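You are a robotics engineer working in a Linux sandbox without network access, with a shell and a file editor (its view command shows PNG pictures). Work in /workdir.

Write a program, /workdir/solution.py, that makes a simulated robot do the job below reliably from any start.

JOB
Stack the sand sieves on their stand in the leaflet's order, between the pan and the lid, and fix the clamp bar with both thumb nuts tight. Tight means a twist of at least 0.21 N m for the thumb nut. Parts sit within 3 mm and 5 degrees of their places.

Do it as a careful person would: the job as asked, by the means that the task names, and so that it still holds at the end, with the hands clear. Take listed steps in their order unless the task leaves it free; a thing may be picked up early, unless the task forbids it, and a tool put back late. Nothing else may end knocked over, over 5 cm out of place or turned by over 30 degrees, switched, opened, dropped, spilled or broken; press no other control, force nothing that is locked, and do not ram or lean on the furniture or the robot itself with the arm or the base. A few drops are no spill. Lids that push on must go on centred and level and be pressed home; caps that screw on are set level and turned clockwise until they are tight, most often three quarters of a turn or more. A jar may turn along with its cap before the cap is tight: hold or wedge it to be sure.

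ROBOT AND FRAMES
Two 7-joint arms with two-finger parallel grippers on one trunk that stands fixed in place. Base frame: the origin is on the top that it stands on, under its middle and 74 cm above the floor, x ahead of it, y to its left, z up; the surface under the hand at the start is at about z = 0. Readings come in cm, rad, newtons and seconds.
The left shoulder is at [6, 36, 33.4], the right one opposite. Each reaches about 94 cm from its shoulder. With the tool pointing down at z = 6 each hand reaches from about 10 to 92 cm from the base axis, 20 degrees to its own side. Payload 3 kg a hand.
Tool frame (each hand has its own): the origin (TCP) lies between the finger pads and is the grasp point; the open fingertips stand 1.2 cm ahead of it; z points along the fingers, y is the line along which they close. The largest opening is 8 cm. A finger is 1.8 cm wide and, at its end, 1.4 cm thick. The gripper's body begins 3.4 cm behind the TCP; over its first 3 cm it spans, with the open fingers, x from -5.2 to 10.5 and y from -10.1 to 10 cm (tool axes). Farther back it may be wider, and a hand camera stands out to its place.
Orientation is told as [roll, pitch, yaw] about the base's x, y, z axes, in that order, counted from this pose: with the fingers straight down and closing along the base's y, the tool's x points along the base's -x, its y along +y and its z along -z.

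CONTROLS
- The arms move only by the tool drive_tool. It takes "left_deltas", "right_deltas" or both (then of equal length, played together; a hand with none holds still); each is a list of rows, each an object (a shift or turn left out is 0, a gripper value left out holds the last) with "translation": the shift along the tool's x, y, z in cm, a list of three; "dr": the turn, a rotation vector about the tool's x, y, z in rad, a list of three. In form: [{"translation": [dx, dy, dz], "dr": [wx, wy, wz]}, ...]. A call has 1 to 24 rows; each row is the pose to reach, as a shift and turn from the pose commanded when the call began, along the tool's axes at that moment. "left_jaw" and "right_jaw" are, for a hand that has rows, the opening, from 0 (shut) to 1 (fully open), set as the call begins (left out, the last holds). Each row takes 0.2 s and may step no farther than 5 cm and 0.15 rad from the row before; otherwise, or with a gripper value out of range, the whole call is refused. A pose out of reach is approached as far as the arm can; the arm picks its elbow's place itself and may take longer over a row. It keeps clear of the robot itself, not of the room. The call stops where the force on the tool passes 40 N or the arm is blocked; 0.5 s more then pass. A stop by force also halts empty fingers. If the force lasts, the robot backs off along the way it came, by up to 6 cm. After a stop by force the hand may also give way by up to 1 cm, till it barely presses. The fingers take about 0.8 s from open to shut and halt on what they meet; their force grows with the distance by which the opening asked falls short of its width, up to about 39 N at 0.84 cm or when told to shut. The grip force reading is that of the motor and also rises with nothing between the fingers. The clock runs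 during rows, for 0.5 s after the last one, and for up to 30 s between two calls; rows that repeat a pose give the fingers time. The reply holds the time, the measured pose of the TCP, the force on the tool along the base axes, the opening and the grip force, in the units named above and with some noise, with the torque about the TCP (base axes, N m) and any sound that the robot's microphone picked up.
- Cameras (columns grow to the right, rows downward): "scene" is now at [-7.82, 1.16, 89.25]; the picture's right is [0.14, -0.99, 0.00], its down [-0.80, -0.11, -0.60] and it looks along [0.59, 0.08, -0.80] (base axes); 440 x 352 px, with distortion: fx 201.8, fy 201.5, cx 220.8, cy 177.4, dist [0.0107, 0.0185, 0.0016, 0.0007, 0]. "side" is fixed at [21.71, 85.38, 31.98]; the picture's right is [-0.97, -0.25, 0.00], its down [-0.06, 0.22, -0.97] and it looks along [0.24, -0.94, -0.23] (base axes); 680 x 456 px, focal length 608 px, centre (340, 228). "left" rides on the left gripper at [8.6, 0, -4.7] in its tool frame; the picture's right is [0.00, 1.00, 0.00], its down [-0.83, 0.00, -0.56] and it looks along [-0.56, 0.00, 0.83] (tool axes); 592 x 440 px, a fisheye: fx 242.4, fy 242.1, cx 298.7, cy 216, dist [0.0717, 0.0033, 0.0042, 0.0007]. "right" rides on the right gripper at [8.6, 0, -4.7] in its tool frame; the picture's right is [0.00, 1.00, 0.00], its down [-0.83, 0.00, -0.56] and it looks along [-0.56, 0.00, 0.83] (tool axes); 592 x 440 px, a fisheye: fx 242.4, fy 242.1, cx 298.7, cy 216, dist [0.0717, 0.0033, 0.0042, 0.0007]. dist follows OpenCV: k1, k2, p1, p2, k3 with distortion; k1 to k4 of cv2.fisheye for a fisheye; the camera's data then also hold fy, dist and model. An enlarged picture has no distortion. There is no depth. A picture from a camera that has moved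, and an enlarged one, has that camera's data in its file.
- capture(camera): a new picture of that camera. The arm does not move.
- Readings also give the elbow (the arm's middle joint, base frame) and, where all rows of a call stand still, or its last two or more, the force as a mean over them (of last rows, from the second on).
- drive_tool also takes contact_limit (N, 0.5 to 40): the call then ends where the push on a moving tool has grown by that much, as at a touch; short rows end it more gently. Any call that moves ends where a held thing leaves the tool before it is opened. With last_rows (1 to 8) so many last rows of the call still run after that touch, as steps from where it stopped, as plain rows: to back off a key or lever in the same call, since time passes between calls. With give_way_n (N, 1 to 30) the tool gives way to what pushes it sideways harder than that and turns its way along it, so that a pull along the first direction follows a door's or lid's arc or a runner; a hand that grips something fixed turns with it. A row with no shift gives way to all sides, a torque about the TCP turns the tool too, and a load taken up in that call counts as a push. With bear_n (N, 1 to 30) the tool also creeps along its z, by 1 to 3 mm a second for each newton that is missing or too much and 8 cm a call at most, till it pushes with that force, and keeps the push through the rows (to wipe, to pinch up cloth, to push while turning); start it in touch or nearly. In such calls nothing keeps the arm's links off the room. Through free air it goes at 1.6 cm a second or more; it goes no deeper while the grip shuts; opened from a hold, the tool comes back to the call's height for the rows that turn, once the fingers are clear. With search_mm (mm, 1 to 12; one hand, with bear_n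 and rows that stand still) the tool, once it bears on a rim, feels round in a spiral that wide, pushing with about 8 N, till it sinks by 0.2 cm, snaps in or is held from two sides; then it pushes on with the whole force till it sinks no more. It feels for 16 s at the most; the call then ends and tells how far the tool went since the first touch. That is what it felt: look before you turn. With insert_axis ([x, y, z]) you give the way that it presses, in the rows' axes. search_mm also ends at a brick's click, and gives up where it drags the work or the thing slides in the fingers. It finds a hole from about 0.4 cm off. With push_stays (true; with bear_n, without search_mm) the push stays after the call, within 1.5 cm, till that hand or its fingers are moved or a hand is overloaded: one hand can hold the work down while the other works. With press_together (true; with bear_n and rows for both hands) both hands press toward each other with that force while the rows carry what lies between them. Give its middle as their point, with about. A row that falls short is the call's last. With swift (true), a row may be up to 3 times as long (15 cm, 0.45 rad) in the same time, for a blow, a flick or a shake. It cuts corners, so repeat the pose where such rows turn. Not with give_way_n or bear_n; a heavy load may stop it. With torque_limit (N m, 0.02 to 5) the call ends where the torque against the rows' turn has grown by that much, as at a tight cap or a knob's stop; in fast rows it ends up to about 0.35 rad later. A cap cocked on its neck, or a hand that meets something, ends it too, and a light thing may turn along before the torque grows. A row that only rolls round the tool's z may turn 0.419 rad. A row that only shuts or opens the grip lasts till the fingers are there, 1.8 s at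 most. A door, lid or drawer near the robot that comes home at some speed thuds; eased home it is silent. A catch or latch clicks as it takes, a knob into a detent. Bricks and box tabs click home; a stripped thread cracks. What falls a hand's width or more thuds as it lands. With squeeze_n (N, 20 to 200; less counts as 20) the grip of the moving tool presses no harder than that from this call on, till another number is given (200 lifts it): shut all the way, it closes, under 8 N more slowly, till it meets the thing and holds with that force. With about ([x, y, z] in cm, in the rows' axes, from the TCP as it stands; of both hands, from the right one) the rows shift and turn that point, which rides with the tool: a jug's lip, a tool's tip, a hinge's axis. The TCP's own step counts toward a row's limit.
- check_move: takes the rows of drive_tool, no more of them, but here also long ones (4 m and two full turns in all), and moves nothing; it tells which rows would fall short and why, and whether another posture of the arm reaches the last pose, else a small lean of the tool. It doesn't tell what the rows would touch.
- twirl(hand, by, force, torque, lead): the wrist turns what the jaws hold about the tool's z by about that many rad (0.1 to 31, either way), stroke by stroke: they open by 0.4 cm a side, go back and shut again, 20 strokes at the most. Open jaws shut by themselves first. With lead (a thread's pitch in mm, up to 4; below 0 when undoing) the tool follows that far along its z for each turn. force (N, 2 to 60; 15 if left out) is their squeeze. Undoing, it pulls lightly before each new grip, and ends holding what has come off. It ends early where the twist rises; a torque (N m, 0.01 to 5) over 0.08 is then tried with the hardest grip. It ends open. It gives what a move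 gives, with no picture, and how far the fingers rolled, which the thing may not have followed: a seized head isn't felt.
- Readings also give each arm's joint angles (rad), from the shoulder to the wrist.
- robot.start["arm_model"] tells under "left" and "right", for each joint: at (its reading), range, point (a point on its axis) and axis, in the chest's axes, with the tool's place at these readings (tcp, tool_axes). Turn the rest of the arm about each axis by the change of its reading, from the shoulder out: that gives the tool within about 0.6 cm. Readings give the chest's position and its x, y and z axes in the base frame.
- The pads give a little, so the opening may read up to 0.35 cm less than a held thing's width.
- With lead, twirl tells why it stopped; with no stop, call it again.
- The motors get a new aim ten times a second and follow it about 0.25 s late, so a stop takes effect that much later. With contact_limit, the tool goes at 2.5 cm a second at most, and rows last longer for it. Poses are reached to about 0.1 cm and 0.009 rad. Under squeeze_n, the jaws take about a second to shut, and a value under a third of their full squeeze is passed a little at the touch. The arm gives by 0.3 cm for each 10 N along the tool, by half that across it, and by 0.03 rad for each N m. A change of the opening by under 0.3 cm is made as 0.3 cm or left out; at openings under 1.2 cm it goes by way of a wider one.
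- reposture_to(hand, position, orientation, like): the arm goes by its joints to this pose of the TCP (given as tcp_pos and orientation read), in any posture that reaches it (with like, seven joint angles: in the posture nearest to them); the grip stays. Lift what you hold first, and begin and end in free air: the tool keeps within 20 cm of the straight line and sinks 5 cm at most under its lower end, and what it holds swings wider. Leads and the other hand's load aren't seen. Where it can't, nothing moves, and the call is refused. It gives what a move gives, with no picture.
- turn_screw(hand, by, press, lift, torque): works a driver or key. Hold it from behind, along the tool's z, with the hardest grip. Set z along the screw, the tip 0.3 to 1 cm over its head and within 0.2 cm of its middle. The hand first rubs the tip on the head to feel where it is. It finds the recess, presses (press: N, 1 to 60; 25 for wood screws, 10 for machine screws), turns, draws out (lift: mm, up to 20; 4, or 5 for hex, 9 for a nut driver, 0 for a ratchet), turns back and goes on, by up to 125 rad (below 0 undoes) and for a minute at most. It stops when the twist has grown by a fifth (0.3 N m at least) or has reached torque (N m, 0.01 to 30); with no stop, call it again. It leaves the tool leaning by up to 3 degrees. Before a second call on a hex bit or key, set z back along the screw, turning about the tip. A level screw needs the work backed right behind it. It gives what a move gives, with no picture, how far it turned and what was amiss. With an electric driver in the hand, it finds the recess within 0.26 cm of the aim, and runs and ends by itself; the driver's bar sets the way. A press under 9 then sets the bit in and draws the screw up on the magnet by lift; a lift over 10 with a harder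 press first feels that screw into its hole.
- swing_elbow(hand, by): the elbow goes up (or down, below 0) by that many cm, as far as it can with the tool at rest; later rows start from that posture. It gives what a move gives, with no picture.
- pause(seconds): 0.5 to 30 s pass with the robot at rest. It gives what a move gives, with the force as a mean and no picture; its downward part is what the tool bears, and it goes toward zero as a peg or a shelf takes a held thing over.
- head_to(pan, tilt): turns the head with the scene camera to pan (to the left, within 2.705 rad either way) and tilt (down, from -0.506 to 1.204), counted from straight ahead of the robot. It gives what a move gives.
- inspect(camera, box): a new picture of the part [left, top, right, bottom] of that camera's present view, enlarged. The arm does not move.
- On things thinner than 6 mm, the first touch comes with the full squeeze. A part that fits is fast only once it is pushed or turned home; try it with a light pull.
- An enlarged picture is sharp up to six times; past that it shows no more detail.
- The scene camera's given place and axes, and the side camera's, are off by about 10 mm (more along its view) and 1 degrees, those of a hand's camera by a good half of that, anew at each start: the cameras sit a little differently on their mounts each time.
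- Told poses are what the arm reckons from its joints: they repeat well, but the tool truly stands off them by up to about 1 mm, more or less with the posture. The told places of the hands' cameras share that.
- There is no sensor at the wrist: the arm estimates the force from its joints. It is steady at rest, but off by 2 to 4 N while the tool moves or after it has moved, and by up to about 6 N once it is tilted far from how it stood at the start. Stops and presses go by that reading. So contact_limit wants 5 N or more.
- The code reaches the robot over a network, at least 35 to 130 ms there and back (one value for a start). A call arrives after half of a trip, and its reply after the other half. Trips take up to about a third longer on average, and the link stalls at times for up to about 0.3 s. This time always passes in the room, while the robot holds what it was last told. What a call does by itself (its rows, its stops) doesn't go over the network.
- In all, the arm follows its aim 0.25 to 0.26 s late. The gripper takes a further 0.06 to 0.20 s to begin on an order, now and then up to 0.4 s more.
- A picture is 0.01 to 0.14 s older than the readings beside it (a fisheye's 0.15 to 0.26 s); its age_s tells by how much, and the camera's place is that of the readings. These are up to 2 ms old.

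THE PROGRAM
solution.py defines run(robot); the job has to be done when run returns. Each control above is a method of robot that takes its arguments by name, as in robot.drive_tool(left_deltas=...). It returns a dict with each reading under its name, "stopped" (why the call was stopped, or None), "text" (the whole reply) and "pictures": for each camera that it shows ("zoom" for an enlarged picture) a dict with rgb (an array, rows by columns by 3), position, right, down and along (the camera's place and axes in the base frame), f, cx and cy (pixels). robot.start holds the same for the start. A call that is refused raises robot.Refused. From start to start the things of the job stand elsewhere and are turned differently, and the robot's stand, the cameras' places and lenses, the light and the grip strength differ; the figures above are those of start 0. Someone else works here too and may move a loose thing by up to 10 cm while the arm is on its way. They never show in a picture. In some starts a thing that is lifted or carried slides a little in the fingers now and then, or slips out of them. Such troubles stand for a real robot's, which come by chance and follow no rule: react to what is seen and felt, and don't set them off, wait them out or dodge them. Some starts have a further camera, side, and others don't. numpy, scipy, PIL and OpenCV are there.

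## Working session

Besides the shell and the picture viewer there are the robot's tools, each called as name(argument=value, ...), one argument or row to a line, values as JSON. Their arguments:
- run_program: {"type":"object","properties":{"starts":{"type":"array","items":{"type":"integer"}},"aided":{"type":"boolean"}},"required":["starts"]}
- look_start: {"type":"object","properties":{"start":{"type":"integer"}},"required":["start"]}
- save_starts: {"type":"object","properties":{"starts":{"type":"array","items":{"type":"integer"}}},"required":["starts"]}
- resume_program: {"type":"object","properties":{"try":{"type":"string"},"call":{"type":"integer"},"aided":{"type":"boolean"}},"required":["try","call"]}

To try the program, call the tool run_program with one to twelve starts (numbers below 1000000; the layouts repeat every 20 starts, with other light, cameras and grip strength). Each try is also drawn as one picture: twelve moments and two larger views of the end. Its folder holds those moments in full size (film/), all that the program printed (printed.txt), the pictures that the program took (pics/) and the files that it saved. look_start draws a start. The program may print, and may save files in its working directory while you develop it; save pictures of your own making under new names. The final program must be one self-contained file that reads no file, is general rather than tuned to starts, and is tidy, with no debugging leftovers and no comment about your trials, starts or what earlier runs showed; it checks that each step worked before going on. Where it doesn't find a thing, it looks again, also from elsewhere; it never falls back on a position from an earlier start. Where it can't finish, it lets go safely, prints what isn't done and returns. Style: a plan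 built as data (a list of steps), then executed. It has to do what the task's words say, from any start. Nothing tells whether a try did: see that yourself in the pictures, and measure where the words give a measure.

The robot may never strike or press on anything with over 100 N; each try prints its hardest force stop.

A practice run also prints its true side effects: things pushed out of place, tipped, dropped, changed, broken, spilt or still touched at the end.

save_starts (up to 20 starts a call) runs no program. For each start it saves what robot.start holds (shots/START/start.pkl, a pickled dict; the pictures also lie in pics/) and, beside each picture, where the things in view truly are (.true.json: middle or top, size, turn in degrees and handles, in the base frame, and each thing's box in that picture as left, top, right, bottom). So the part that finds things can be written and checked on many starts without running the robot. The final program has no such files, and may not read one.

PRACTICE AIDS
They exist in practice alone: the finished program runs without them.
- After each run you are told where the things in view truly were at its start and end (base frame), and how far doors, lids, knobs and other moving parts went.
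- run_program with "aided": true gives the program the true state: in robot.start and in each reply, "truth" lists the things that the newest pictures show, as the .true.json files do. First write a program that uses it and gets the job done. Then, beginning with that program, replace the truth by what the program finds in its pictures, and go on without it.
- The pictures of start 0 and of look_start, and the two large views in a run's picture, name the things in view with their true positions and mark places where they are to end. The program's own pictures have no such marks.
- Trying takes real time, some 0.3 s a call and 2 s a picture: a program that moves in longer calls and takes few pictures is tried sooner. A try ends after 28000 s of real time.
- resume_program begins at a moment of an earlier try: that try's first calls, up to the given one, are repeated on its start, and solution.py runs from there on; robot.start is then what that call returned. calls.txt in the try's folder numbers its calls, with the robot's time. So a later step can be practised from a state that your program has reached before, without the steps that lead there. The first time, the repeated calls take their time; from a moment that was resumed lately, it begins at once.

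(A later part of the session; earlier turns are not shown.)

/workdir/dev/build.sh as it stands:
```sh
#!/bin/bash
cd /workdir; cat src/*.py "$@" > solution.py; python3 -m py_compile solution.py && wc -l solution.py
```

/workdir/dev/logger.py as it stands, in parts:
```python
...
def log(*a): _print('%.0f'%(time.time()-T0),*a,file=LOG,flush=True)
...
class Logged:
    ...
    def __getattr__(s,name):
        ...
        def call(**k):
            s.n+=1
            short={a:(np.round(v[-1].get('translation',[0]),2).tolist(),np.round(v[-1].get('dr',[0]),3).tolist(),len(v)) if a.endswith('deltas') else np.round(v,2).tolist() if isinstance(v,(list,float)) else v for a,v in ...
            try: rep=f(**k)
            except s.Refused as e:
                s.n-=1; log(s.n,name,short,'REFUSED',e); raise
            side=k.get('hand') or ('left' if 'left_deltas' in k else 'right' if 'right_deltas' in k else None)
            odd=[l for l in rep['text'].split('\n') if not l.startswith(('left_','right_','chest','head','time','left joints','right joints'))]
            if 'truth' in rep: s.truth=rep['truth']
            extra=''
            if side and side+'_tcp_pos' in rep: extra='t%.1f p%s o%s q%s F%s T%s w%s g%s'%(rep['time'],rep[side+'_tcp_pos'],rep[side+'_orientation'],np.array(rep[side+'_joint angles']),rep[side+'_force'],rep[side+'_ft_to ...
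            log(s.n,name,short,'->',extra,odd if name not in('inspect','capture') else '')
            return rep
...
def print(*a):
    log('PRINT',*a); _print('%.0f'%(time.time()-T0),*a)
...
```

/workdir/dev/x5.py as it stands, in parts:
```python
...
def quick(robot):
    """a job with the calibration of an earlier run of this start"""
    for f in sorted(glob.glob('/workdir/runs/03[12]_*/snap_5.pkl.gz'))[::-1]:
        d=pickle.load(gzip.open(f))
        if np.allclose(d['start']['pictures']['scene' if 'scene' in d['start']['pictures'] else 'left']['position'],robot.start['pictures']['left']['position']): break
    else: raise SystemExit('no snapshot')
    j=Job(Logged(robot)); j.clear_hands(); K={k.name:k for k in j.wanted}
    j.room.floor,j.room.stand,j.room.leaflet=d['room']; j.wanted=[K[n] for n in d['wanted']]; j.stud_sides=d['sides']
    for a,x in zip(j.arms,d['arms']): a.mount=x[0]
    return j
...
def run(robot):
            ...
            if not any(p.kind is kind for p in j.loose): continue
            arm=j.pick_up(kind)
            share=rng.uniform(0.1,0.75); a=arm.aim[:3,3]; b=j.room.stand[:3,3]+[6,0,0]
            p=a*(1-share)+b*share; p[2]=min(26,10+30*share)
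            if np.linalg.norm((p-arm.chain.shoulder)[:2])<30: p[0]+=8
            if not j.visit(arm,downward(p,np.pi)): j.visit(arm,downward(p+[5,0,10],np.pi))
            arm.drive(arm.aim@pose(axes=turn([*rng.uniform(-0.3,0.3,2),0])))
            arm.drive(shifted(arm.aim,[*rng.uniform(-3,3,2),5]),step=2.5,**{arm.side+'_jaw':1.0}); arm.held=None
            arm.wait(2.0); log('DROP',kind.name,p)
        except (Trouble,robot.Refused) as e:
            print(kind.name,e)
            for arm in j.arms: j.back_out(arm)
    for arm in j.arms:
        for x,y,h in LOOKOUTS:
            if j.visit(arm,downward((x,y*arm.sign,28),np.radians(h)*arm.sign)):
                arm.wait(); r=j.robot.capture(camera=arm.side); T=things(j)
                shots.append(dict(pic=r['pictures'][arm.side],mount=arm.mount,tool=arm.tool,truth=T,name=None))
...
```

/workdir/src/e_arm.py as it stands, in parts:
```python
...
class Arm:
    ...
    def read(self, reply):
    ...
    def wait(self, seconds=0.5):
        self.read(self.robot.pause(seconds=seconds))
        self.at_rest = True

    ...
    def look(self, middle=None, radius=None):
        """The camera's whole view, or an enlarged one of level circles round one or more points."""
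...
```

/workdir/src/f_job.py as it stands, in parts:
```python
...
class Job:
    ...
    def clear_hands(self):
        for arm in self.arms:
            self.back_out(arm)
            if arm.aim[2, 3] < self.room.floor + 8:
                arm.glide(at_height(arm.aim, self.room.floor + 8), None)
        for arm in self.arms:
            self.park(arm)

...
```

run_program(
  starts=[0,6,8,10,11,15],
  aided=true,
)

```text
start 0: the program crashed; ended at 306 s after 227 calls; force stops 0; side effects: sv nut1 was dropped, not set down; sv bar was dropped, not set down; sv pan was dropped, not set down; picture: runs/033_start0/film.png
truly, at the start (base frame, cm): sieve stand middle [34.8, 1.3, 9.6], turned -100.0 degrees; sieve pan middle [27.3, -26.3, 2.1], turned -69.0 degrees; blue sieve middle [45.4, 20.8, 2.2], turned -17.0 degrees; green sieve middle [31.1, 34.3, 2.2], turned -92.0 degrees; yellow sieve middle [43.5, 35.7, 2.2], turned -150.0 degrees; purple sieve middle [30.5, 20.3, 2.2], turned -92.0 degrees; red sieve middle [37.8, 27.0, 2.2], turned -92.0 degrees; sieve lid middle [31.6, -37.5, 2.3], turned -69.0 degrees; clamp bar middle [42.6, -26.9, 2.3], turned -69.0 degrees; thumb nut middle [34.7, -25.1, 1.7], turned -69.0 degrees; thumb nut middle [39.0, -33.6, 1.7], turned -152.0 degrees; sieve leaflet middle [62.6, -6.5, 13.3], turned -90.0 degrees; clamp board middle [35.1, -29.8, 1.0], turned -69.0 degrees; sieve board middle [37.8, 27.0, 0.5], turned -92.0 degrees
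truly, at the end (base frame, cm): sieve stand middle [34.8, 1.3, 9.6], turned -100.0 degrees; sieve pan middle [37.8, -12.0, 1.2], turned 52.0 degrees; blue sieve middle [39.6, 6.8, 3.4], turned -5.0 degrees; green sieve middle [39.6, 32.0, 2.2], turned 159.0 degrees; yellow sieve middle [42.3, 17.3, 2.2], turned -152.0 degrees; purple sieve middle [35.8, 14.3, 2.0], turned 34.0 degrees; red sieve middle [47.8, 4.8, 1.3], turned 150.0 degrees; sieve lid middle [32.7, -21.5, 2.3], turned 153.0 degrees; clamp bar middle [42.5, -19.2, 1.6], turned 150.0 degrees; thumb nut middle [34.8, -25.2, 1.7], turned -72.0 degrees; thumb nut middle [44.2, -9.6, 1.3], turned -115.0 degrees; sieve board middle [37.8, 27.0, 0.5], turned -92.0 degrees
312 thumb nut the left hand stopped at [ 34.8 -25.1   3.1]: stopped in row 3 (left hand): the force on the tool changed by as much as was asked; the commanded pose now lies on the row's line, as far along as the tool got
Traceback (most recent call last):
  File "solution.py", line 1616, in run
    box=t['box']; c=[(box[0]+box[2])/2,(box[1]+box[3])/2]; w=max(box[2]-box[0],box[3]-box[1])/2+16
        ~^^^^^^^
KeyError: 'box'

start 6: the program crashed; ended at 294 s after 212 calls; force stops 0; side effects: sv nut1 was dropped, not set down; sv pan was dropped, not set down; sv bar was dropped, not set down; picture: runs/033_start6/film.png
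truly, at the start (base frame, cm): sieve stand middle [36.6, 1.0, 9.6], turned -63.0 degrees; sieve pan middle [28.5, -25.2, 2.1], turned -77.0 degrees; blue sieve middle [42.6, 20.5, 2.2], turned -80.0 degrees; green sieve middle [27.3, 32.5, 2.2], turned -80.0 degrees; yellow sieve middle [38.8, 34.5, 2.2], turned 95.0 degrees; purple sieve middle [29.8, 18.7, 2.2], turned -80.0 degrees; red sieve middle [35.4, 26.8, 2.2], turned -80.0 degrees; sieve lid middle [31.3, -36.9, 2.3], turned -77.0 degrees; clamp bar middle [43.5, -27.8, 2.3], turned -77.0 degrees; thumb nut middle [36.0, -24.9, 1.7], turned -77.0 degrees; thumb nut middle [38.1, -33.7, 1.7], turned -77.0 degrees; sieve leaflet middle [62.4, 12.3, 13.3], turned -91.0 degrees; clamp board middle [35.8, -29.6, 1.0], turned -77.0 degrees; sieve board middle [35.4, 26.8, 0.5], turned -80.0 degrees
truly, at the end (base frame, cm): sieve stand middle [36.6, 1.0, 9.6], turned -63.0 degrees; sieve pan middle [39.6, -11.0, 1.2], turned 88.0 degrees; blue sieve middle [43.2, 25.7, 2.2], turned -80.0 degrees; green sieve middle [37.1, 23.5, 3.7], turned -158.0 degrees; yellow sieve middle [39.6, 19.7, 3.7], turned 3.0 degrees; purple sieve middle [29.8, 18.7, 2.2], turned -80.0 degrees; red sieve middle [35.3, 27.1, 2.2], turned -81.0 degrees; sieve lid middle [34.1, -21.0, 2.3], turned 125.0 degrees; clamp bar middle [43.1, -19.2, 1.6], turned 176.0 degrees; thumb nut middle [36.0, -25.0, 1.7], turned -76.0 degrees; thumb nut middle [38.0, -22.5, 1.7], turned -122.0 degrees; sieve board middle [35.4, 26.8, 0.5], turned -80.0 degrees; sieve leaflet middle [62.4, 12.3, 13.3], turned -91.0 degrees
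104 blue sieve the blue sieve is not between the fingers
311 thumb nut the right hand stopped at [ 35.9 -25.    4.8]: stopped in row 3 (right hand): the force on the tool changed by as much as was asked; the commanded pose now lies on the row's line, as far along as the tool got
332 purple sieve the left hand stopped at [29.8 18.6  3.2]: stopped in row 3 (left hand): the force on the tool changed by as much as was asked; the commanded pose now lies on the row's line, as far along as the tool got
404 red sieve the red sieve is not between the fingers
Traceback (most recent call last):
  File "solution.py", line 1616, in run
    box=t['box']; c=[(box[0]+box[2])/2,(box[1]+box[3])/2]; w=max(box[2]-box[0],box[3]-box[1])/2+16
        ~^^^^^^^
KeyError: 'box'

start 8: the program crashed; ended at 264 s after 198 calls; force stops 0; side effects: none; picture: runs/033_start8/film.png
truly, at the start (base frame, cm): sieve stand middle [30.1, 4.2, 9.6], turned 39.0 degrees; sieve pan middle [22.4, -21.6, 2.1], turned -67.0 degrees; blue sieve middle [38.2, 24.2, 2.2], turned -163.0 degrees; green sieve middle [25.3, 37.8, 2.2], turned -98.0 degrees; yellow sieve middle [38.3, 36.5, 2.2], turned -98.0 degrees; purple sieve middle [23.4, 23.9, 2.2], turned -98.0 degrees; red sieve middle [31.3, 29.9, 2.2], turned -98.0 degrees; sieve lid middle [27.0, -32.7, 2.3], turned -67.0 degrees; clamp bar middle [37.7, -21.7, 2.3], turned -67.0 degrees; thumb nut middle [29.7, -20.2, 1.7], turned -67.0 degrees; thumb nut middle [33.2, -28.5, 1.7], turned -67.0 degrees; sieve leaflet middle [58.1, 5.1, 13.3], turned -90.0 degrees; sieve board middle [31.3, 29.9, 0.5], turned -98.0 degrees; clamp board middle [30.3, -24.8, 1.0], turned -67.0 degrees
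truly, at the end (base frame, cm): sieve stand middle [30.1, 4.2, 9.6], turned 39.0 degrees; sieve pan middle [30.9, -4.2, 2.4], turned 178.0 degrees; blue sieve middle [38.4, 15.2, 1.9], turned -155.0 degrees; green sieve middle [25.3, 37.8, 2.2], turned -98.0 degrees; yellow sieve middle [32.9, 37.1, 2.2], turned -100.0 degrees; purple sieve middle [34.9, 20.8, 2.2], turned -153.0 degrees; red sieve middle [31.3, 29.9, 2.2], turned -98.0 degrees; sieve lid middle [37.0, -30.1, 2.3], turned 36.0 degrees; clamp bar middle [40.4, -18.3, 2.1], turned -40.0 degrees; thumb nut middle [29.5, -20.2, 1.7], turned -57.0 degrees; thumb nut middle [33.2, -28.5, 1.7], turned -68.0 degrees; sieve board middle [31.3, 29.9, 0.5], turned -98.0 degrees; sieve leaflet middle [58.1, 5.1, 13.3], turned -90.0 degrees
208 thumb nut the left hand stopped at [ 29.8 -20.1  10.5]: stopped in row 3 (left hand): the held thing left the tool; the commanded pose is now the measured one
225 yellow sieve the left hand stopped at [38.3 36.6  4.8]: stopped in row 3 (left hand): the force on the tool changed by as much as was asked; the commanded pose now lies on the row's line, as far along as the tool got
251 thumb nut the right hand stopped at [ 33.2 -28.4   4.9]: stopped in row 3 (right hand): the force on the tool changed by as much as was asked; the commanded pose now lies on the row's line, as far along as the tool got
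Traceback (most recent call last):
  File "solution.py", line 1616, in run
    box=t['box']; c=[(box[0]+box[2])/2,(box[1]+box[3])/2]; w=max(box[2]-box[0],box[3]-box[1])/2+16
        ~^^^^^^^
KeyError: 'box'

start 10: the program crashed; ended at 283 s after 204 calls; force stops 0; side effects: sv pan was dropped, not set down; sv bar was dropped, not set down; sv nut0 was dropped, not set down; picture: runs/033_start10/film.png
truly, at the start (base frame, cm): sieve stand middle [24.7, 1.2, 9.6], turned 120.0 degrees; sieve pan middle [24.9, -20.7, 2.1], turned -82.0 degrees; blue sieve middle [36.3, 21.0, 2.2], turned -96.0 degrees; green sieve middle [25.0, 36.8, 2.2], turned -96.0 degrees; yellow sieve middle [37.9, 35.9, 2.2], turned -96.0 degrees; purple sieve middle [23.4, 22.9, 2.2], turned -96.0 degrees; red sieve middle [31.2, 29.1, 2.2], turned -96.0 degrees; sieve lid middle [26.6, -32.6, 2.3], turned -82.0 degrees; clamp bar middle [39.6, -24.7, 2.3], turned -82.0 degrees; thumb nut middle [33.6, -20.7, 1.7], turned -108.0 degrees; thumb nut middle [33.7, -30.1, 1.7], turned -82.0 degrees; sieve leaflet middle [57.5, -2.3, 13.3], turned -90.0 degrees; sieve board middle [31.2, 29.1, 0.5], turned -96.0 degrees; clamp board middle [31.7, -25.8, 1.0], turned -82.0 degrees
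truly, at the end (base frame, cm): sieve stand middle [24.7, 1.2, 9.6], turned 120.0 degrees; sieve pan middle [26.0, -8.8, 2.4], turned 163.0 degrees; blue sieve middle [36.5, 10.9, 1.3], turned -2.0 degrees; green sieve middle [25.0, 36.8, 2.2], turned -96.0 degrees; yellow sieve middle [24.4, -2.4, 4.1], turned 179.0 degrees; purple sieve middle [22.9, 12.9, 1.9], turned -89.0 degrees; red sieve middle [33.4, 14.3, 2.5], turned -127.0 degrees; sieve lid middle [36.4, -31.1, 3.2], turned 68.0 degrees; clamp bar middle [33.8, -10.6, 0.7], turned -160.0 degrees; thumb nut middle [38.0, -15.7, 1.7], turned -107.0 degrees; thumb nut middle [33.6, -30.1, 1.7], turned -85.0 degrees; sieve board middle [31.2, 29.1, 0.5], turned -96.0 degrees; sieve leaflet middle [57.5, -2.3, 13.3], turned -90.0 degrees
264 thumb nut the right hand stopped at [ 33.7 -30.    6. ]: stopped in row 2 (right hand): the force on the tool changed by as much as was asked; the commanded pose now lies on the row's line, as far along as the tool got
Traceback (most recent call last):
  File "solution.py", line 1616, in run
    box=t['box']; c=[(box[0]+box[2])/2,(box[1]+box[3])/2]; w=max(box[2]-box[0],box[3]-box[1])/2+16
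        ~^^^^^^^
KeyError: 'box'

start 11: the program crashed; ended at 309 s after 233 calls; force stops 0; side effects: sv pan was dropped, not set down; sv nut0 was dropped, not set down; sv bar was dropped, not set down; picture: runs/033_start11/film.png
truly, at the start (base frame, cm): sieve stand middle [32.7, -1.0, 9.6], turned -101.0 degrees; sieve pan middle [28.7, -21.1, 2.1], turned -81.0 degrees; blue sieve middle [43.1, 20.6, 2.2], turned -86.0 degrees; green sieve middle [28.2, 32.6, 2.2], turned -31.0 degrees; yellow sieve middle [43.7, 34.1, 2.2], turned 9.0 degrees; purple sieve middle [30.1, 20.1, 2.2], turned -86.0 degrees; red sieve middle [36.5, 27.6, 2.2], turned -86.0 degrees; sieve lid middle [29.8, -34.0, 2.3], turned 9.0 degrees; clamp bar middle [43.4, -25.0, 2.3], turned -81.0 degrees; thumb nut middle [36.1, -21.5, 1.7], turned -81.0 degrees; thumb nut middle [37.5, -30.4, 1.7], turned -81.0 degrees; sieve leaflet middle [62.7, -0.6, 13.3], turned -91.0 degrees; sieve board middle [36.5, 27.6, 0.5], turned -86.0 degrees; clamp board middle [35.5, -26.2, 1.0], turned -81.0 degrees
truly, at the end (base frame, cm): sieve stand middle [32.7, -1.0, 9.6], turned -101.0 degrees; sieve pan middle [37.7, -9.1, 2.9], turned 89.0 degrees; blue sieve middle [50.3, 0.0, 1.3], turned 52.0 degrees; green sieve middle [39.4, 20.5, 2.2], turned -153.0 degrees; yellow sieve middle [38.8, 15.3, 2.6], turned 107.0 degrees; purple sieve middle [31.2, 12.0, 1.3], turned -178.0 degrees; red sieve middle [39.8, 25.0, 3.5], turned -13.0 degrees; sieve lid middle [38.0, -33.3, 3.2], turned 180.0 degrees; clamp bar middle [42.6, -8.7, 2.9], turned -179.0 degrees; thumb nut middle [37.1, -17.0, 1.7], turned -119.0 degrees; thumb nut middle [37.4, -30.3, 1.7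], turned -81.0 degrees; sieve board middle [36.5, 27.6, 0.5], turned -86.0 degrees; sieve leaflet middle [62.7, -0.6, 13.3], turned -91.0 degrees
308 thumb nut the right hand stopped at [ 37.4 -30.4   6. ]: stopped in row 2 (right hand): the force on the tool changed by as much as was asked; the commanded pose now lies on the row's line, as far along as the tool got
423 red sieve the left arm fell short of [33.7 24.5 18.8]
Traceback (most recent call last):
  File "solution.py", line 1616, in run
    box=t['box']; c=[(box[0]+box[2])/2,(box[1]+box[3])/2]; w=max(box[2]-box[0],box[3]-box[1])/2+16
        ~^^^^^^^
KeyError: 'box'

start 15: the program crashed; ended at 321 s after 227 calls; force stops 0; side effects: none; picture: runs/033_start15/film.png
truly, at the start (base frame, cm): sieve stand middle [32.8, -2.6, 9.6], turned -97.0 degrees; sieve pan middle [30.0, -21.6, 2.1], turned -99.0 degrees; blue sieve middle [42.1, 15.8, 2.2], turned -98.0 degrees; green sieve middle [31.1, 31.9, 2.2], turned -98.0 degrees; yellow sieve middle [44.1, 30.7, 2.2], turned -98.0 degrees; purple sieve middle [29.3, 18.1, 2.2], turned -98.0 degrees; red sieve middle [37.1, 24.1, 2.2], turned -98.0 degrees; sieve lid middle [26.7, -33.4, 2.3], turned -109.0 degrees; clamp bar middle [42.8, -29.8, 2.3], turned -99.0 degrees; thumb nut middle [37.0, -24.2, 1.7], turned -99.0 degrees; thumb nut middle [35.5, -33.1, 1.7], turned -99.0 degrees; sieve leaflet middle [61.9, 2.6, 13.3], turned -90.0 degrees; sieve board middle [37.1, 24.1, 0.5], turned -98.0 degrees; clamp board middle [34.9, -28.5, 1.0], turned -99.0 degrees
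truly, at the end (base frame, cm): sieve stand middle [32.8, -2.6, 9.6], turned -97.0 degrees; sieve pan middle [31.9, -24.0, 2.1], turned -101.0 degrees; blue sieve middle [38.1, 8.6, 1.3], turned -99.0 degrees; green sieve middle [33.1, 10.0, 2.4], turned 123.0 degrees; yellow sieve middle [42.6, 23.0, 2.2], turned -29.0 degrees; purple sieve middle [28.6, 9.3, 2.4], turned -84.0 degrees; red sieve middle [37.1, 24.1, 2.2], turned -97.0 degrees; sieve lid middle [35.8, -11.0, 3.5], turned 54.0 degrees; clamp bar middle [41.9, -19.3, 1.6], turned 172.0 degrees; thumb nut middle [38.5, -23.2, 2.2], turned -138.0 degrees; thumb nut middle [36.3, -29.1, 1.7], turned 32.0 degrees; sieve board middle [37.1, 24.1, 0.5], turned -98.0 degrees; sieve leaflet middle [61.9, 2.6, 13.3], turned -90.0 degrees
68 pan the right hand stopped at [ 30.  -21.6   4.5]: stopped in row 3 (right hand): the force on the tool changed by as much as was asked; the commanded pose now lies on the row's line, as far along as the tool got
425 red sieve the left hand stopped at [37.2 24.1  4.8]: stopped in row 3 (left hand): the force on the tool changed by as much as was asked; the commanded pose now lies on the row's line, as far along as the tool got
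Traceback (most recent call last):
  File "solution.py", line 1616, in run
    box=t['box']; c=[(box[0]+box[2])/2,(box[1]+box[3])/2]; w=max(box[2]-box[0],box[3]-box[1])/2+16
        ~^^^^^^^
KeyError: 'box'
```

```bash
cd /workdir && python3 - <<'E'
p='dev/x5.py'; s=open(p).read()
s=s.replace('''box=t['box']; c=[(box[0]+box[2])/2,(box[1]+box[3])/2]; w=max(box[2]-box[0],box[3]-box[1])/2+16
                            r=j.robot.inspect(camera=arm.side,box=[int(max(c[0]-w,0)),int(max(c[1]-w,0)),int(min(c[0]+w,592)),int(min(c[1]+w,440))])
                            shots.append(dict(pic=r['pictures']['zoom'],mount=arm.mount,tool=arm.tool,truth=[t],name=t['name']))''',
'''if t['name']=='clamp bar' or (t['tilt']<3 and rng.random()<0.8): continue
                            arm.look(t['centre'],KINDS[t['name']].radius+2.0)
                            shots.append(dict(pic=j.robot.last['pictures']['zoom'],mount=arm.mount,tool=arm.tool,truth=[t],name=t['name']))''')
s=s.replace("    j.clear_hands()\n","    j.clear_hands()\n    print([(t['name'],t['tilt'],t['centre'][2]) for t in {(t['name'],round(t['centre'][0])):t for o in shots for t in o['truth']}.values() if t['name'] in KINDS])\n")
s=s.replace("arm.wait(2.0); log('DROP',kind.name,p)","arm.wait(2.0); log('DROP',kind.name,p,j.robot.n)")
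open(p,'w').write(s)
p='dev/logger.py'; s=open(p).read()
s=s.replace("            if 'truth' in rep:","            s.last=rep\n            if 'truth' in rep:")
open(p,'w').write(s)
E
dev/build.sh dev/logger.py dev/x5.py
```

```text
1622 solution.py
```

run_program(
  starts=[0,6,8,10,11,15,12,14],
  aided=true,
)

```text
start 0: the program ran to its end; ended at 336 s after 264 calls; force stops 0; side effects: sv bar was dropped, not set down; sv nut1 was dropped, not set down; sv pan was dropped, not set down; sv nut0 was dropped, not set down; picture: runs/034_start0/film.png
truly, at the start (base frame, cm): sieve stand middle [34.8, 1.3, 9.6], turned -100.0 degrees; sieve pan middle [27.3, -26.3, 2.1], turned -69.0 degrees; blue sieve middle [45.4, 20.8, 2.2], turned -17.0 degrees; green sieve middle [31.1, 34.3, 2.2], turned -92.0 degrees; yellow sieve middle [43.5, 35.7, 2.2], turned -150.0 degrees; purple sieve middle [30.5, 20.3, 2.2], turned -92.0 degrees; red sieve middle [37.8, 27.0, 2.2], turned -92.0 degrees; sieve lid middle [31.6, -37.5, 2.3], turned -69.0 degrees; clamp bar middle [42.6, -26.9, 2.3], turned -69.0 degrees; thumb nut middle [34.7, -25.1, 1.7], turned -69.0 degrees; thumb nut middle [39.0, -33.6, 1.7], turned -152.0 degrees; sieve leaflet middle [62.6, -6.5, 13.3], turned -90.0 degrees; clamp board middle [35.1, -29.8, 1.0], turned -69.0 degrees; sieve board middle [37.8, 27.0, 0.5], turned -92.0 degrees
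truly, at the end (base frame, cm): sieve stand middle [34.8, 1.3, 9.6], turned -100.0 degrees; sieve pan middle [35.4, -10.1, 2.8], turned 82.0 degrees; blue sieve middle [42.6, 9.1, 2.5], turned 19.0 degrees; green sieve middle [35.4, 18.0, 3.0], turned -135.0 degrees; yellow sieve middle [41.8, 19.6, 2.2], turned 151.0 degrees; purple sieve middle [30.4, 20.4, 2.2], turned -93.0 degrees; red sieve middle [51.5, 23.0, 1.8], turned -47.0 degrees; sieve lid middle [34.2, -32.3, 2.3], turned -71.0 degrees; clamp bar middle [41.8, -15.0, 2.1], turned -164.0 degrees; thumb nut middle [38.4, -11.4, 0.8], turned -52.0 degrees; thumb nut middle [38.2, -26.0, 2.2], turned -148.0 degrees
145 lid the lid is not between the fingers
319 purple sieve the left hand stopped at [30.6 20.4  7.2]: stopped in row 2 (left hand): the force on the tool changed by as much as was asked; the commanded pose now lies on the row's line, as far along as the tool got
460 [('sieve pan', 90, 2.8), ('blue sieve', 41, 2.5), ('green sieve', 25, 3.0), ('yellow sieve', 0, 2.2), ('purple sieve', 0, 2.2), ('red sieve', 13, 1.8), ('sieve lid', 0, 2.3), ('clamp bar', 90, 2.1), ('thumb nut', 90, 2.2)]

start 6: the program ran to its end; ended at 362 s after 269 calls; force stops 0; side effects: sv pan was dropped, not set down; sv bar was dropped, not set down; sv nut1 was dropped, not set down; picture: runs/034_start6/film.png
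truly, at the start (base frame, cm): sieve stand middle [36.6, 1.0, 9.6], turned -63.0 degrees; sieve pan middle [28.5, -25.2, 2.1], turned -77.0 degrees; blue sieve middle [42.6, 20.5, 2.2], turned -80.0 degrees; green sieve middle [27.3, 32.5, 2.2], turned -80.0 degrees; yellow sieve middle [38.8, 34.5, 2.2], turned 95.0 degrees; purple sieve middle [29.8, 18.7, 2.2], turned -80.0 degrees; red sieve middle [35.4, 26.8, 2.2], turned -80.0 degrees; sieve lid middle [31.3, -36.9, 2.3], turned -77.0 degrees; clamp bar middle [43.5, -27.8, 2.3], turned -77.0 degrees; thumb nut middle [36.0, -24.9, 1.7], turned -77.0 degrees; thumb nut middle [38.1, -33.7, 1.7], turned -77.0 degrees; sieve leaflet middle [62.4, 12.3, 13.3], turned -91.0 degrees; clamp board middle [35.8, -29.6, 1.0], turned -77.0 degrees; sieve board middle [35.4, 26.8, 0.5], turned -80.0 degrees
truly, at the end (base frame, cm): sieve stand middle [36.6, 1.0, 9.6], turned -63.0 degrees; sieve pan middle [37.6, -14.4, 1.7], turned -25.0 degrees; blue sieve middle [44.3, 9.3, 1.3], turned -61.0 degrees; green sieve middle [31.8, 11.0, 1.3], turned 142.0 degrees; yellow sieve middle [41.4, 14.4, 1.9], turned 37.0 degrees; purple sieve middle [38.1, 7.6, 3.4], turned 153.0 degrees; red sieve middle [36.8, 13.2, 2.9], turned 146.0 degrees; sieve lid middle [36.7, -27.6, 2.5], turned 41.0 degrees; clamp bar middle [45.8, -22.5, 2.0], turned 151.0 degrees; thumb nut middle [35.7, -24.7, 1.7], turned -83.0 degrees; thumb nut middle [38.7, -22.4, 1.7], turned -67.0 degrees
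225 thumb nut the right hand stopped at [ 38.  -33.8   3.2]: stopped in row 3 (right hand): the force on the tool changed by as much as was asked; the commanded pose now lies on the row's line, as far along as the tool got
501 [('sieve pan', 11, 1.7), ('blue sieve', 0, 1.3), ('green sieve', 0, 1.3), ('yellow sieve', 16, 1.9), ('purple sieve', 0, 3.4), ('red sieve', 51, 2.9), ('sieve lid', 136, 2.5), ('clamp bar', 152, 2.0), ('thumb nut', 0, 1.7), ('thumb nut', 0, 1.7)]

start 8: the program ran to its end; ended at 403 s after 316 calls; force stops 0; side effects: sv nut0 was dropped, not set down; sv pan was dropped, not set down; sv bar was dropped, not set down; picture: runs/034_start8/film.png
truly, at the start (base frame, cm): sieve stand middle [30.1, 4.2, 9.6], turned 39.0 degrees; sieve pan middle [22.4, -21.6, 2.1], turned -67.0 degrees; blue sieve middle [38.2, 24.2, 2.2], turned -163.0 degrees; green sieve middle [25.3, 37.8, 2.2], turned -98.0 degrees; yellow sieve middle [38.3, 36.5, 2.2], turned -98.0 degrees; purple sieve middle [23.4, 23.9, 2.2], turned -98.0 degrees; red sieve middle [31.3, 29.9, 2.2], turned -98.0 degrees; sieve lid middle [27.0, -32.7, 2.3], turned -67.0 degrees; clamp bar middle [37.7, -21.7, 2.3], turned -67.0 degrees; thumb nut middle [29.7, -20.2, 1.7], turned -67.0 degrees; thumb nut middle [33.2, -28.5, 1.7], turned -67.0 degrees; sieve leaflet middle [58.1, 5.1, 13.3], turned -90.0 degrees; sieve board middle [31.3, 29.9, 0.5], turned -98.0 degrees; clamp board middle [30.3, -24.8, 1.0], turned -67.0 degrees
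truly, at the end (base frame, cm): sieve stand middle [30.1, 4.2, 9.6], turned 39.0 degrees; sieve pan middle [32.1, -3.1, 2.4], turned -21.0 degrees; blue sieve middle [37.9, 16.4, 2.1], turned -155.0 degrees; green sieve middle [25.3, 37.8, 2.2], turned -98.0 degrees; yellow sieve middle [38.5, 32.1, 2.2], turned 153.0 degrees; purple sieve middle [30.6, 19.5, 2.2], turned -10.0 degrees; red sieve middle [41.1, 24.0, 2.2], turned -152.0 degrees; sieve lid middle [39.1, -28.7, 2.3], turned 14.0 degrees; clamp bar middle [37.7, -11.0, 1.5], turned 159.0 degrees; thumb nut middle [32.5, -14.9, 2.2], turned 110.0 degrees; thumb nut middle [33.2, -28.5, 1.7], turned -67.0 degrees
269 thumb nut the right hand stopped at [ 33.2 -28.4   5.5]: stopped in row 3 (right hand): the force on the tool changed by as much as was asked; the commanded pose now lies on the row's line, as far along as the tool got
558 [('sieve pan', 30, 2.4), ('blue sieve', 24, 2.1), ('green sieve', 0, 2.2), ('yellow sieve', 0, 2.2), ('purple sieve', 180, 2.2), ('red sieve', 0, 2.2), ('sieve lid', 0, 2.3), ('clamp bar', 172, 1.5), ('thumb nut', 90, 2.2), ('thumb nut', 0, 1.7)]

start 10: the program ran to its end; ended at 329 s after 241 calls; force stops 0; side effects: none; picture: runs/034_start10/film.png
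truly, at the start (base frame, cm): sieve stand middle [24.7, 1.2, 9.6], turned 120.0 degrees; sieve pan middle [24.9, -20.7, 2.1], turned -82.0 degrees; blue sieve middle [36.3, 21.0, 2.2], turned -96.0 degrees; green sieve middle [25.0, 36.8, 2.2], turned -96.0 degrees; yellow sieve middle [37.9, 35.9, 2.2], turned -96.0 degrees; purple sieve middle [23.4, 22.9, 2.2], turned -96.0 degrees; red sieve middle [31.2, 29.1, 2.2], turned -96.0 degrees; sieve lid middle [26.6, -32.6, 2.3], turned -82.0 degrees; clamp bar middle [39.6, -24.7, 2.3], turned -82.0 degrees; thumb nut middle [33.6, -20.7, 1.7], turned -108.0 degrees; thumb nut middle [33.7, -30.1, 1.7], turned -82.0 degrees; sieve leaflet middle [57.5, -2.3, 13.3], turned -90.0 degrees; sieve board middle [31.2, 29.1, 0.5], turned -96.0 degrees; clamp board middle [31.7, -25.8, 1.0], turned -82.0 degrees
truly, at the end (base frame, cm): sieve stand middle [24.7, 1.2, 9.6], turned 120.0 degrees; sieve pan middle [30.0, -11.9, 1.7], turned -41.0 degrees; blue sieve middle [36.8, 21.4, 2.2], turned -92.0 degrees; green sieve middle [25.0, 36.8, 2.2], turned -96.0 degrees; yellow sieve middle [32.3, 9.5, 1.3], turned 99.0 degrees; purple sieve middle [39.0, 3.2, 1.3], turned -23.0 degrees; red sieve middle [31.1, 28.2, 2.2], turned 141.0 degrees; sieve lid middle [33.4, -26.8, 2.5], turned -83.0 degrees; clamp bar middle [38.3, -10.1, 1.0], turned 157.0 degrees; thumb nut middle [32.5, -22.8, 1.7], turned 98.0 degrees; thumb nut middle [33.6, -30.1, 1.7], turned -80.0 degrees
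111 blue sieve the left hand stopped at [36.2 21.  10.6]: stopped in row 3 (left hand): the held thing left the tool; the commanded pose is now the measured one
238 thumb nut the right hand stopped at [ 33.6 -30.1   5.7]: stopped in row 3 (right hand): the force on the tool changed by as much as was asked; the commanded pose now lies on the row's line, as far along as the tool got
448 [('sieve pan', 11, 1.7), ('blue sieve', 0, 2.2), ('green sieve', 0, 2.2), ('yellow sieve', 180, 1.3), ('purple sieve', 180, 1.3), ('red sieve', 0, 2.2), ('sieve lid', 136, 2.5), ('clamp bar', 15, 1.0), ('thumb nut', 180, 1.7), ('thumb nut', 0, 1.7)]

start 11: the program ran to its end; ended at 258 s after 221 calls; force stops 0; side effects: none; picture: runs/034_start11/film.png
truly, at the start (base frame, cm): sieve stand middle [32.7, -1.0, 9.6], turned -101.0 degrees; sieve pan middle [28.7, -21.1, 2.1], turned -81.0 degrees; blue sieve middle [43.1, 20.6, 2.2], turned -86.0 degrees; green sieve middle [28.2, 32.6, 2.2], turned -31.0 degrees; yellow sieve middle [43.7, 34.1, 2.2], turned 9.0 degrees; purple sieve middle [30.1, 20.1, 2.2], turned -86.0 degrees; red sieve middle [36.5, 27.6, 2.2], turned -86.0 degrees; sieve lid middle [29.8, -34.0, 2.3], turned 9.0 degrees; clamp bar middle [43.4, -25.0, 2.3], turned -81.0 degrees; thumb nut middle [36.1, -21.5, 1.7], turned -81.0 degrees; thumb nut middle [37.5, -30.4, 1.7], turned -81.0 degrees; sieve leaflet middle [62.7, -0.6, 13.3], turned -91.0 degrees; sieve board middle [36.5, 27.6, 0.5], turned -86.0 degrees; clamp board middle [35.5, -26.2, 1.0], turned -81.0 degrees
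truly, at the end (base frame, cm): sieve stand middle [32.7, -1.0, 9.6], turned -101.0 degrees; sieve pan middle [35.3, -8.1, 3.3], turned 82.0 degrees; blue sieve middle [40.8, 9.2, 1.3], turned -27.0 degrees; green sieve middle [40.4, 26.3, 3.4], turned 165.0 degrees; yellow sieve middle [42.1, 20.8, 2.2], turned 25.0 degrees; purple sieve middle [32.6, 14.0, 1.9], turned 154.0 degrees; red sieve middle [35.7, 28.0, 2.2], turned -83.0 degrees; sieve lid middle [29.8, -34.0, 2.3], turned 9.0 degrees; clamp bar middle [43.4, -25.0, 2.3], turned -81.0 degrees; thumb nut middle [36.1, -21.5, 1.7], turned -81.0 degrees; thumb nut middle [37.5, -30.4, 1.7], turned -81.0 degrees
323 red sieve the left hand stopped at [36.5 27.6  4.6]: stopped in row 3 (left hand): the force on the tool changed by as much as was asked; the commanded pose now lies on the row's line, as far along as the tool got
399 [('sieve pan', 0, 3.3), ('blue sieve', 0, 1.3), ('green sieve', 40, 3.4), ('yellow sieve', 0, 2.2), ('purple sieve', 16, 1.9), ('red sieve', 0, 2.2), ('sieve lid', 0, 2.3), ('clamp bar', 0, 2.3), ('thumb nut', 0, 1.7), ('thumb nut', 0, 1.7)]

start 15: the program ran to its end; ended at 385 s after 276 calls; force stops 0; side effects: sv bar was dropped, not set down; sv nut0 was dropped, not set down; sv pan was dropped, not set down; sv nut1 was dropped, not set down; picture: runs/034_start15/film.png
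truly, at the start (base frame, cm): sieve stand middle [32.8, -2.6, 9.6], turned -97.0 degrees; sieve pan middle [30.0, -21.6, 2.1], turned -99.0 degrees; blue sieve middle [42.1, 15.8, 2.2], turned -98.0 degrees; green sieve middle [31.1, 31.9, 2.2], turned -98.0 degrees; yellow sieve middle [44.1, 30.7, 2.2], turned -98.0 degrees; purple sieve middle [29.3, 18.1, 2.2], turned -98.0 degrees; red sieve middle [37.1, 24.1, 2.2], turned -98.0 degrees; sieve lid middle [26.7, -33.4, 2.3], turned -109.0 degrees; clamp bar middle [42.8, -29.8, 2.3], turned -99.0 degrees; thumb nut middle [37.0, -24.2, 1.7], turned -99.0 degrees; thumb nut middle [35.5, -33.1, 1.7], turned -99.0 degrees; sieve leaflet middle [61.9, 2.6, 13.3], turned -90.0 degrees; sieve board middle [37.1, 24.1, 0.5], turned -98.0 degrees; clamp board middle [34.9, -28.5, 1.0], turned -99.0 degrees
truly, at the end (base frame, cm): sieve stand middle [32.8, -2.6, 9.6], turned -97.0 degrees; sieve pan middle [32.4, -14.9, 1.9], turned 79.0 degrees; blue sieve middle [40.1, 1.8, 2.5], turned -34.0 degrees; green sieve middle [38.9, 29.8, 2.2], turned 134.0 degrees; yellow sieve middle [44.3, 30.9, 2.2], turned -99.0 degrees; purple sieve middle [31.8, 8.7, 1.3], turned -93.0 degrees; red sieve middle [36.3, 12.9, 2.2], turned -29.0 degrees; sieve lid middle [40.2, -12.8, 1.6], turned 95.0 degrees; clamp bar middle [44.1, -21.1, 1.6], turned -144.0 degrees; thumb nut middle [36.8, -18.7, 1.7], turned -115.0 degrees; thumb nut middle [32.4, -27.1, 1.7], turned 84.0 degrees
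280 yellow sieve the left hand stopped at [44.1 30.7  5.3]: stopped in row 3 (left hand): the force on the tool changed by as much as was asked; the commanded pose now lies on the row's line, as far along as the tool got
514 [('sieve pan', 15, 1.9), ('blue sieve', 39, 2.5), ('green sieve', 0, 2.2), ('yellow sieve', 0, 2.2), ('purple sieve', 0, 1.3), ('red sieve', 0, 2.2), ('sieve lid', 136, 1.6), ('clamp bar', 0, 1.6), ('thumb nut', 0, 1.7), ('thumb nut', 180, 1.7)]

start 12: the program ran to its end; ended at 367 s after 274 calls; force stops 0; side effects: sv pan was dropped, not set down; sv bar was dropped, not set down; sv nut0 was dropped, not set down; sv nut1 was dropped, not set down; picture: runs/034_start12/film.png
truly, at the start (base frame, cm): sieve stand middle [33.7, 1.8, 9.6], turned -91.0 degrees; sieve pan middle [30.2, -23.0, 2.1], turned -92.0 degrees; blue sieve middle [43.0, 19.3, 2.2], turned -94.0 degrees; green sieve middle [31.2, 34.8, 2.2], turned -94.0 degrees; yellow sieve middle [46.0, 32.2, 2.2], turned -77.0 degrees; purple sieve middle [30.1, 20.8, 2.2], turned -94.0 degrees; red sieve middle [37.6, 27.3, 2.2], turned -94.0 degrees; sieve lid middle [29.7, -35.0, 2.3], turned -92.0 degrees; clamp bar middle [43.9, -29.6, 2.3], turned -92.0 degrees; thumb nut middle [37.4, -24.8, 1.7], turned -92.0 degrees; thumb nut middle [37.1, -33.8, 1.7], turned -92.0 degrees; sieve leaflet middle [63.0, -0.5, 13.3], turned -90.0 degrees; sieve board middle [37.6, 27.3, 0.5], turned -94.0 degrees
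truly, at the end (base frame, cm): sieve stand middle [33.7, 1.8, 9.6], turned -91.0 degrees; sieve pan middle [30.6, -16.1, 1.9], turned 54.0 degrees; blue sieve middle [40.8, 13.2, 1.8], turned -20.0 degrees; green sieve middle [36.6, 17.7, 2.2], turned 151.0 degrees; yellow sieve middle [45.1, 18.9, 2.2], turned -151.0 degrees; purple sieve middle [34.7, 13.4, 2.8], turned 159.0 degrees; red sieve middle [38.5, 22.1, 3.4], turned -26.0 degrees; sieve lid middle [29.7, -34.9, 2.3], turned -95.0 degrees; clamp bar middle [44.2, -24.3, 2.0], turned -151.0 degrees; thumb nut middle [37.5, -24.3, 2.2], turned 178.0 degrees; thumb nut middle [37.5, -22.3, 2.0], turned -54.0 degrees
147 lid the right hand stopped at [ 29.6 -35.1  10.5]: stopped in row 3 (right hand): the held thing left the tool; the commanded pose is now the measured one
505 [('sieve pan', 16, 1.9), ('blue sieve', 14, 1.8), ('green sieve', 0, 2.2), ('yellow sieve', 0, 2.2), ('purple sieve', 63, 2.8), ('red sieve', 43, 3.4), ('sieve lid', 0, 2.3), ('clamp bar', 11, 2.0), ('thumb nut', 47, 2.0)]

start 14: the program ran to its end; ended at 351 s after 265 calls; force stops 0; side effects: sv bar was dropped, not set down; sv nut0 was dropped, not set down; sv pan was dropped, not set down; sv nut1 was dropped, not set down; picture: runs/034_start14/film.png
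truly, at the start (base frame, cm): sieve stand middle [37.4, 2.7, 9.6], turned -74.0 degrees; sieve pan middle [30.6, -17.8, 2.1], turned -101.0 degrees; blue sieve middle [43.7, 26.1, 2.2], turned -95.0 degrees; green sieve middle [32.2, 41.8, 2.2], turned -95.0 degrees; yellow sieve middle [45.1, 41.1, 2.2], turned -95.0 degrees; purple sieve middle [30.8, 27.9, 2.2], turned -95.0 degrees; red sieve middle [38.5, 34.2, 2.2], turned -95.0 degrees; sieve lid middle [28.3, -29.5, 2.3], turned -101.0 degrees; clamp bar middle [43.2, -26.4, 2.3], turned -101.0 degrees; thumb nut middle [37.2, -22.1, 1.7], turned -85.0 degrees; thumb nut middle [35.7, -29.5, 1.7], turned -101.0 degrees; sieve board middle [38.5, 34.2, 0.5], turned -95.0 degrees; sieve leaflet middle [63.0, 4.5, 13.3], turned -90.0 degrees; clamp board middle [35.4, -24.8, 1.0], turned -101.0 degrees
truly, at the end (base frame, cm): sieve stand middle [37.4, 2.7, 9.6], turned -74.0 degrees; sieve pan middle [50.2, 16.7, 1.2], turned 149.0 degrees; blue sieve middle [47.4, 11.8, 1.3], turned -161.0 degrees; green sieve middle [40.1, 24.4, 2.2], turned -21.0 degrees; yellow sieve middle [50.7, 25.7, 2.0], turned -39.0 degrees; purple sieve middle [36.1, 19.7, 1.4], turned 176.0 degrees; red sieve middle [35.1, 29.9, 3.7], turned -110.0 degrees; sieve lid middle [34.7, -14.4, 2.3], turned 38.0 degrees; clamp bar middle [45.9, -6.8, 1.2], turned -161.0 degrees; thumb nut middle [41.7, -10.2, 1.3], turned -163.0 degrees; thumb nut middle [35.8, -25.7, 1.7], turned -23.0 degrees
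468 [('sieve pan', 180, 1.2), ('blue sieve', 0, 1.3), ('green sieve', 0, 2.2), ('yellow sieve', 19, 2.0), ('purple sieve', 3, 1.4), ('red sieve', 90, 3.7), ('sieve lid', 0, 2.3), ('clamp bar', 90, 1.2), ('thumb nut', 90, 1.3), ('thumb nut', 0, 1.7)]
```

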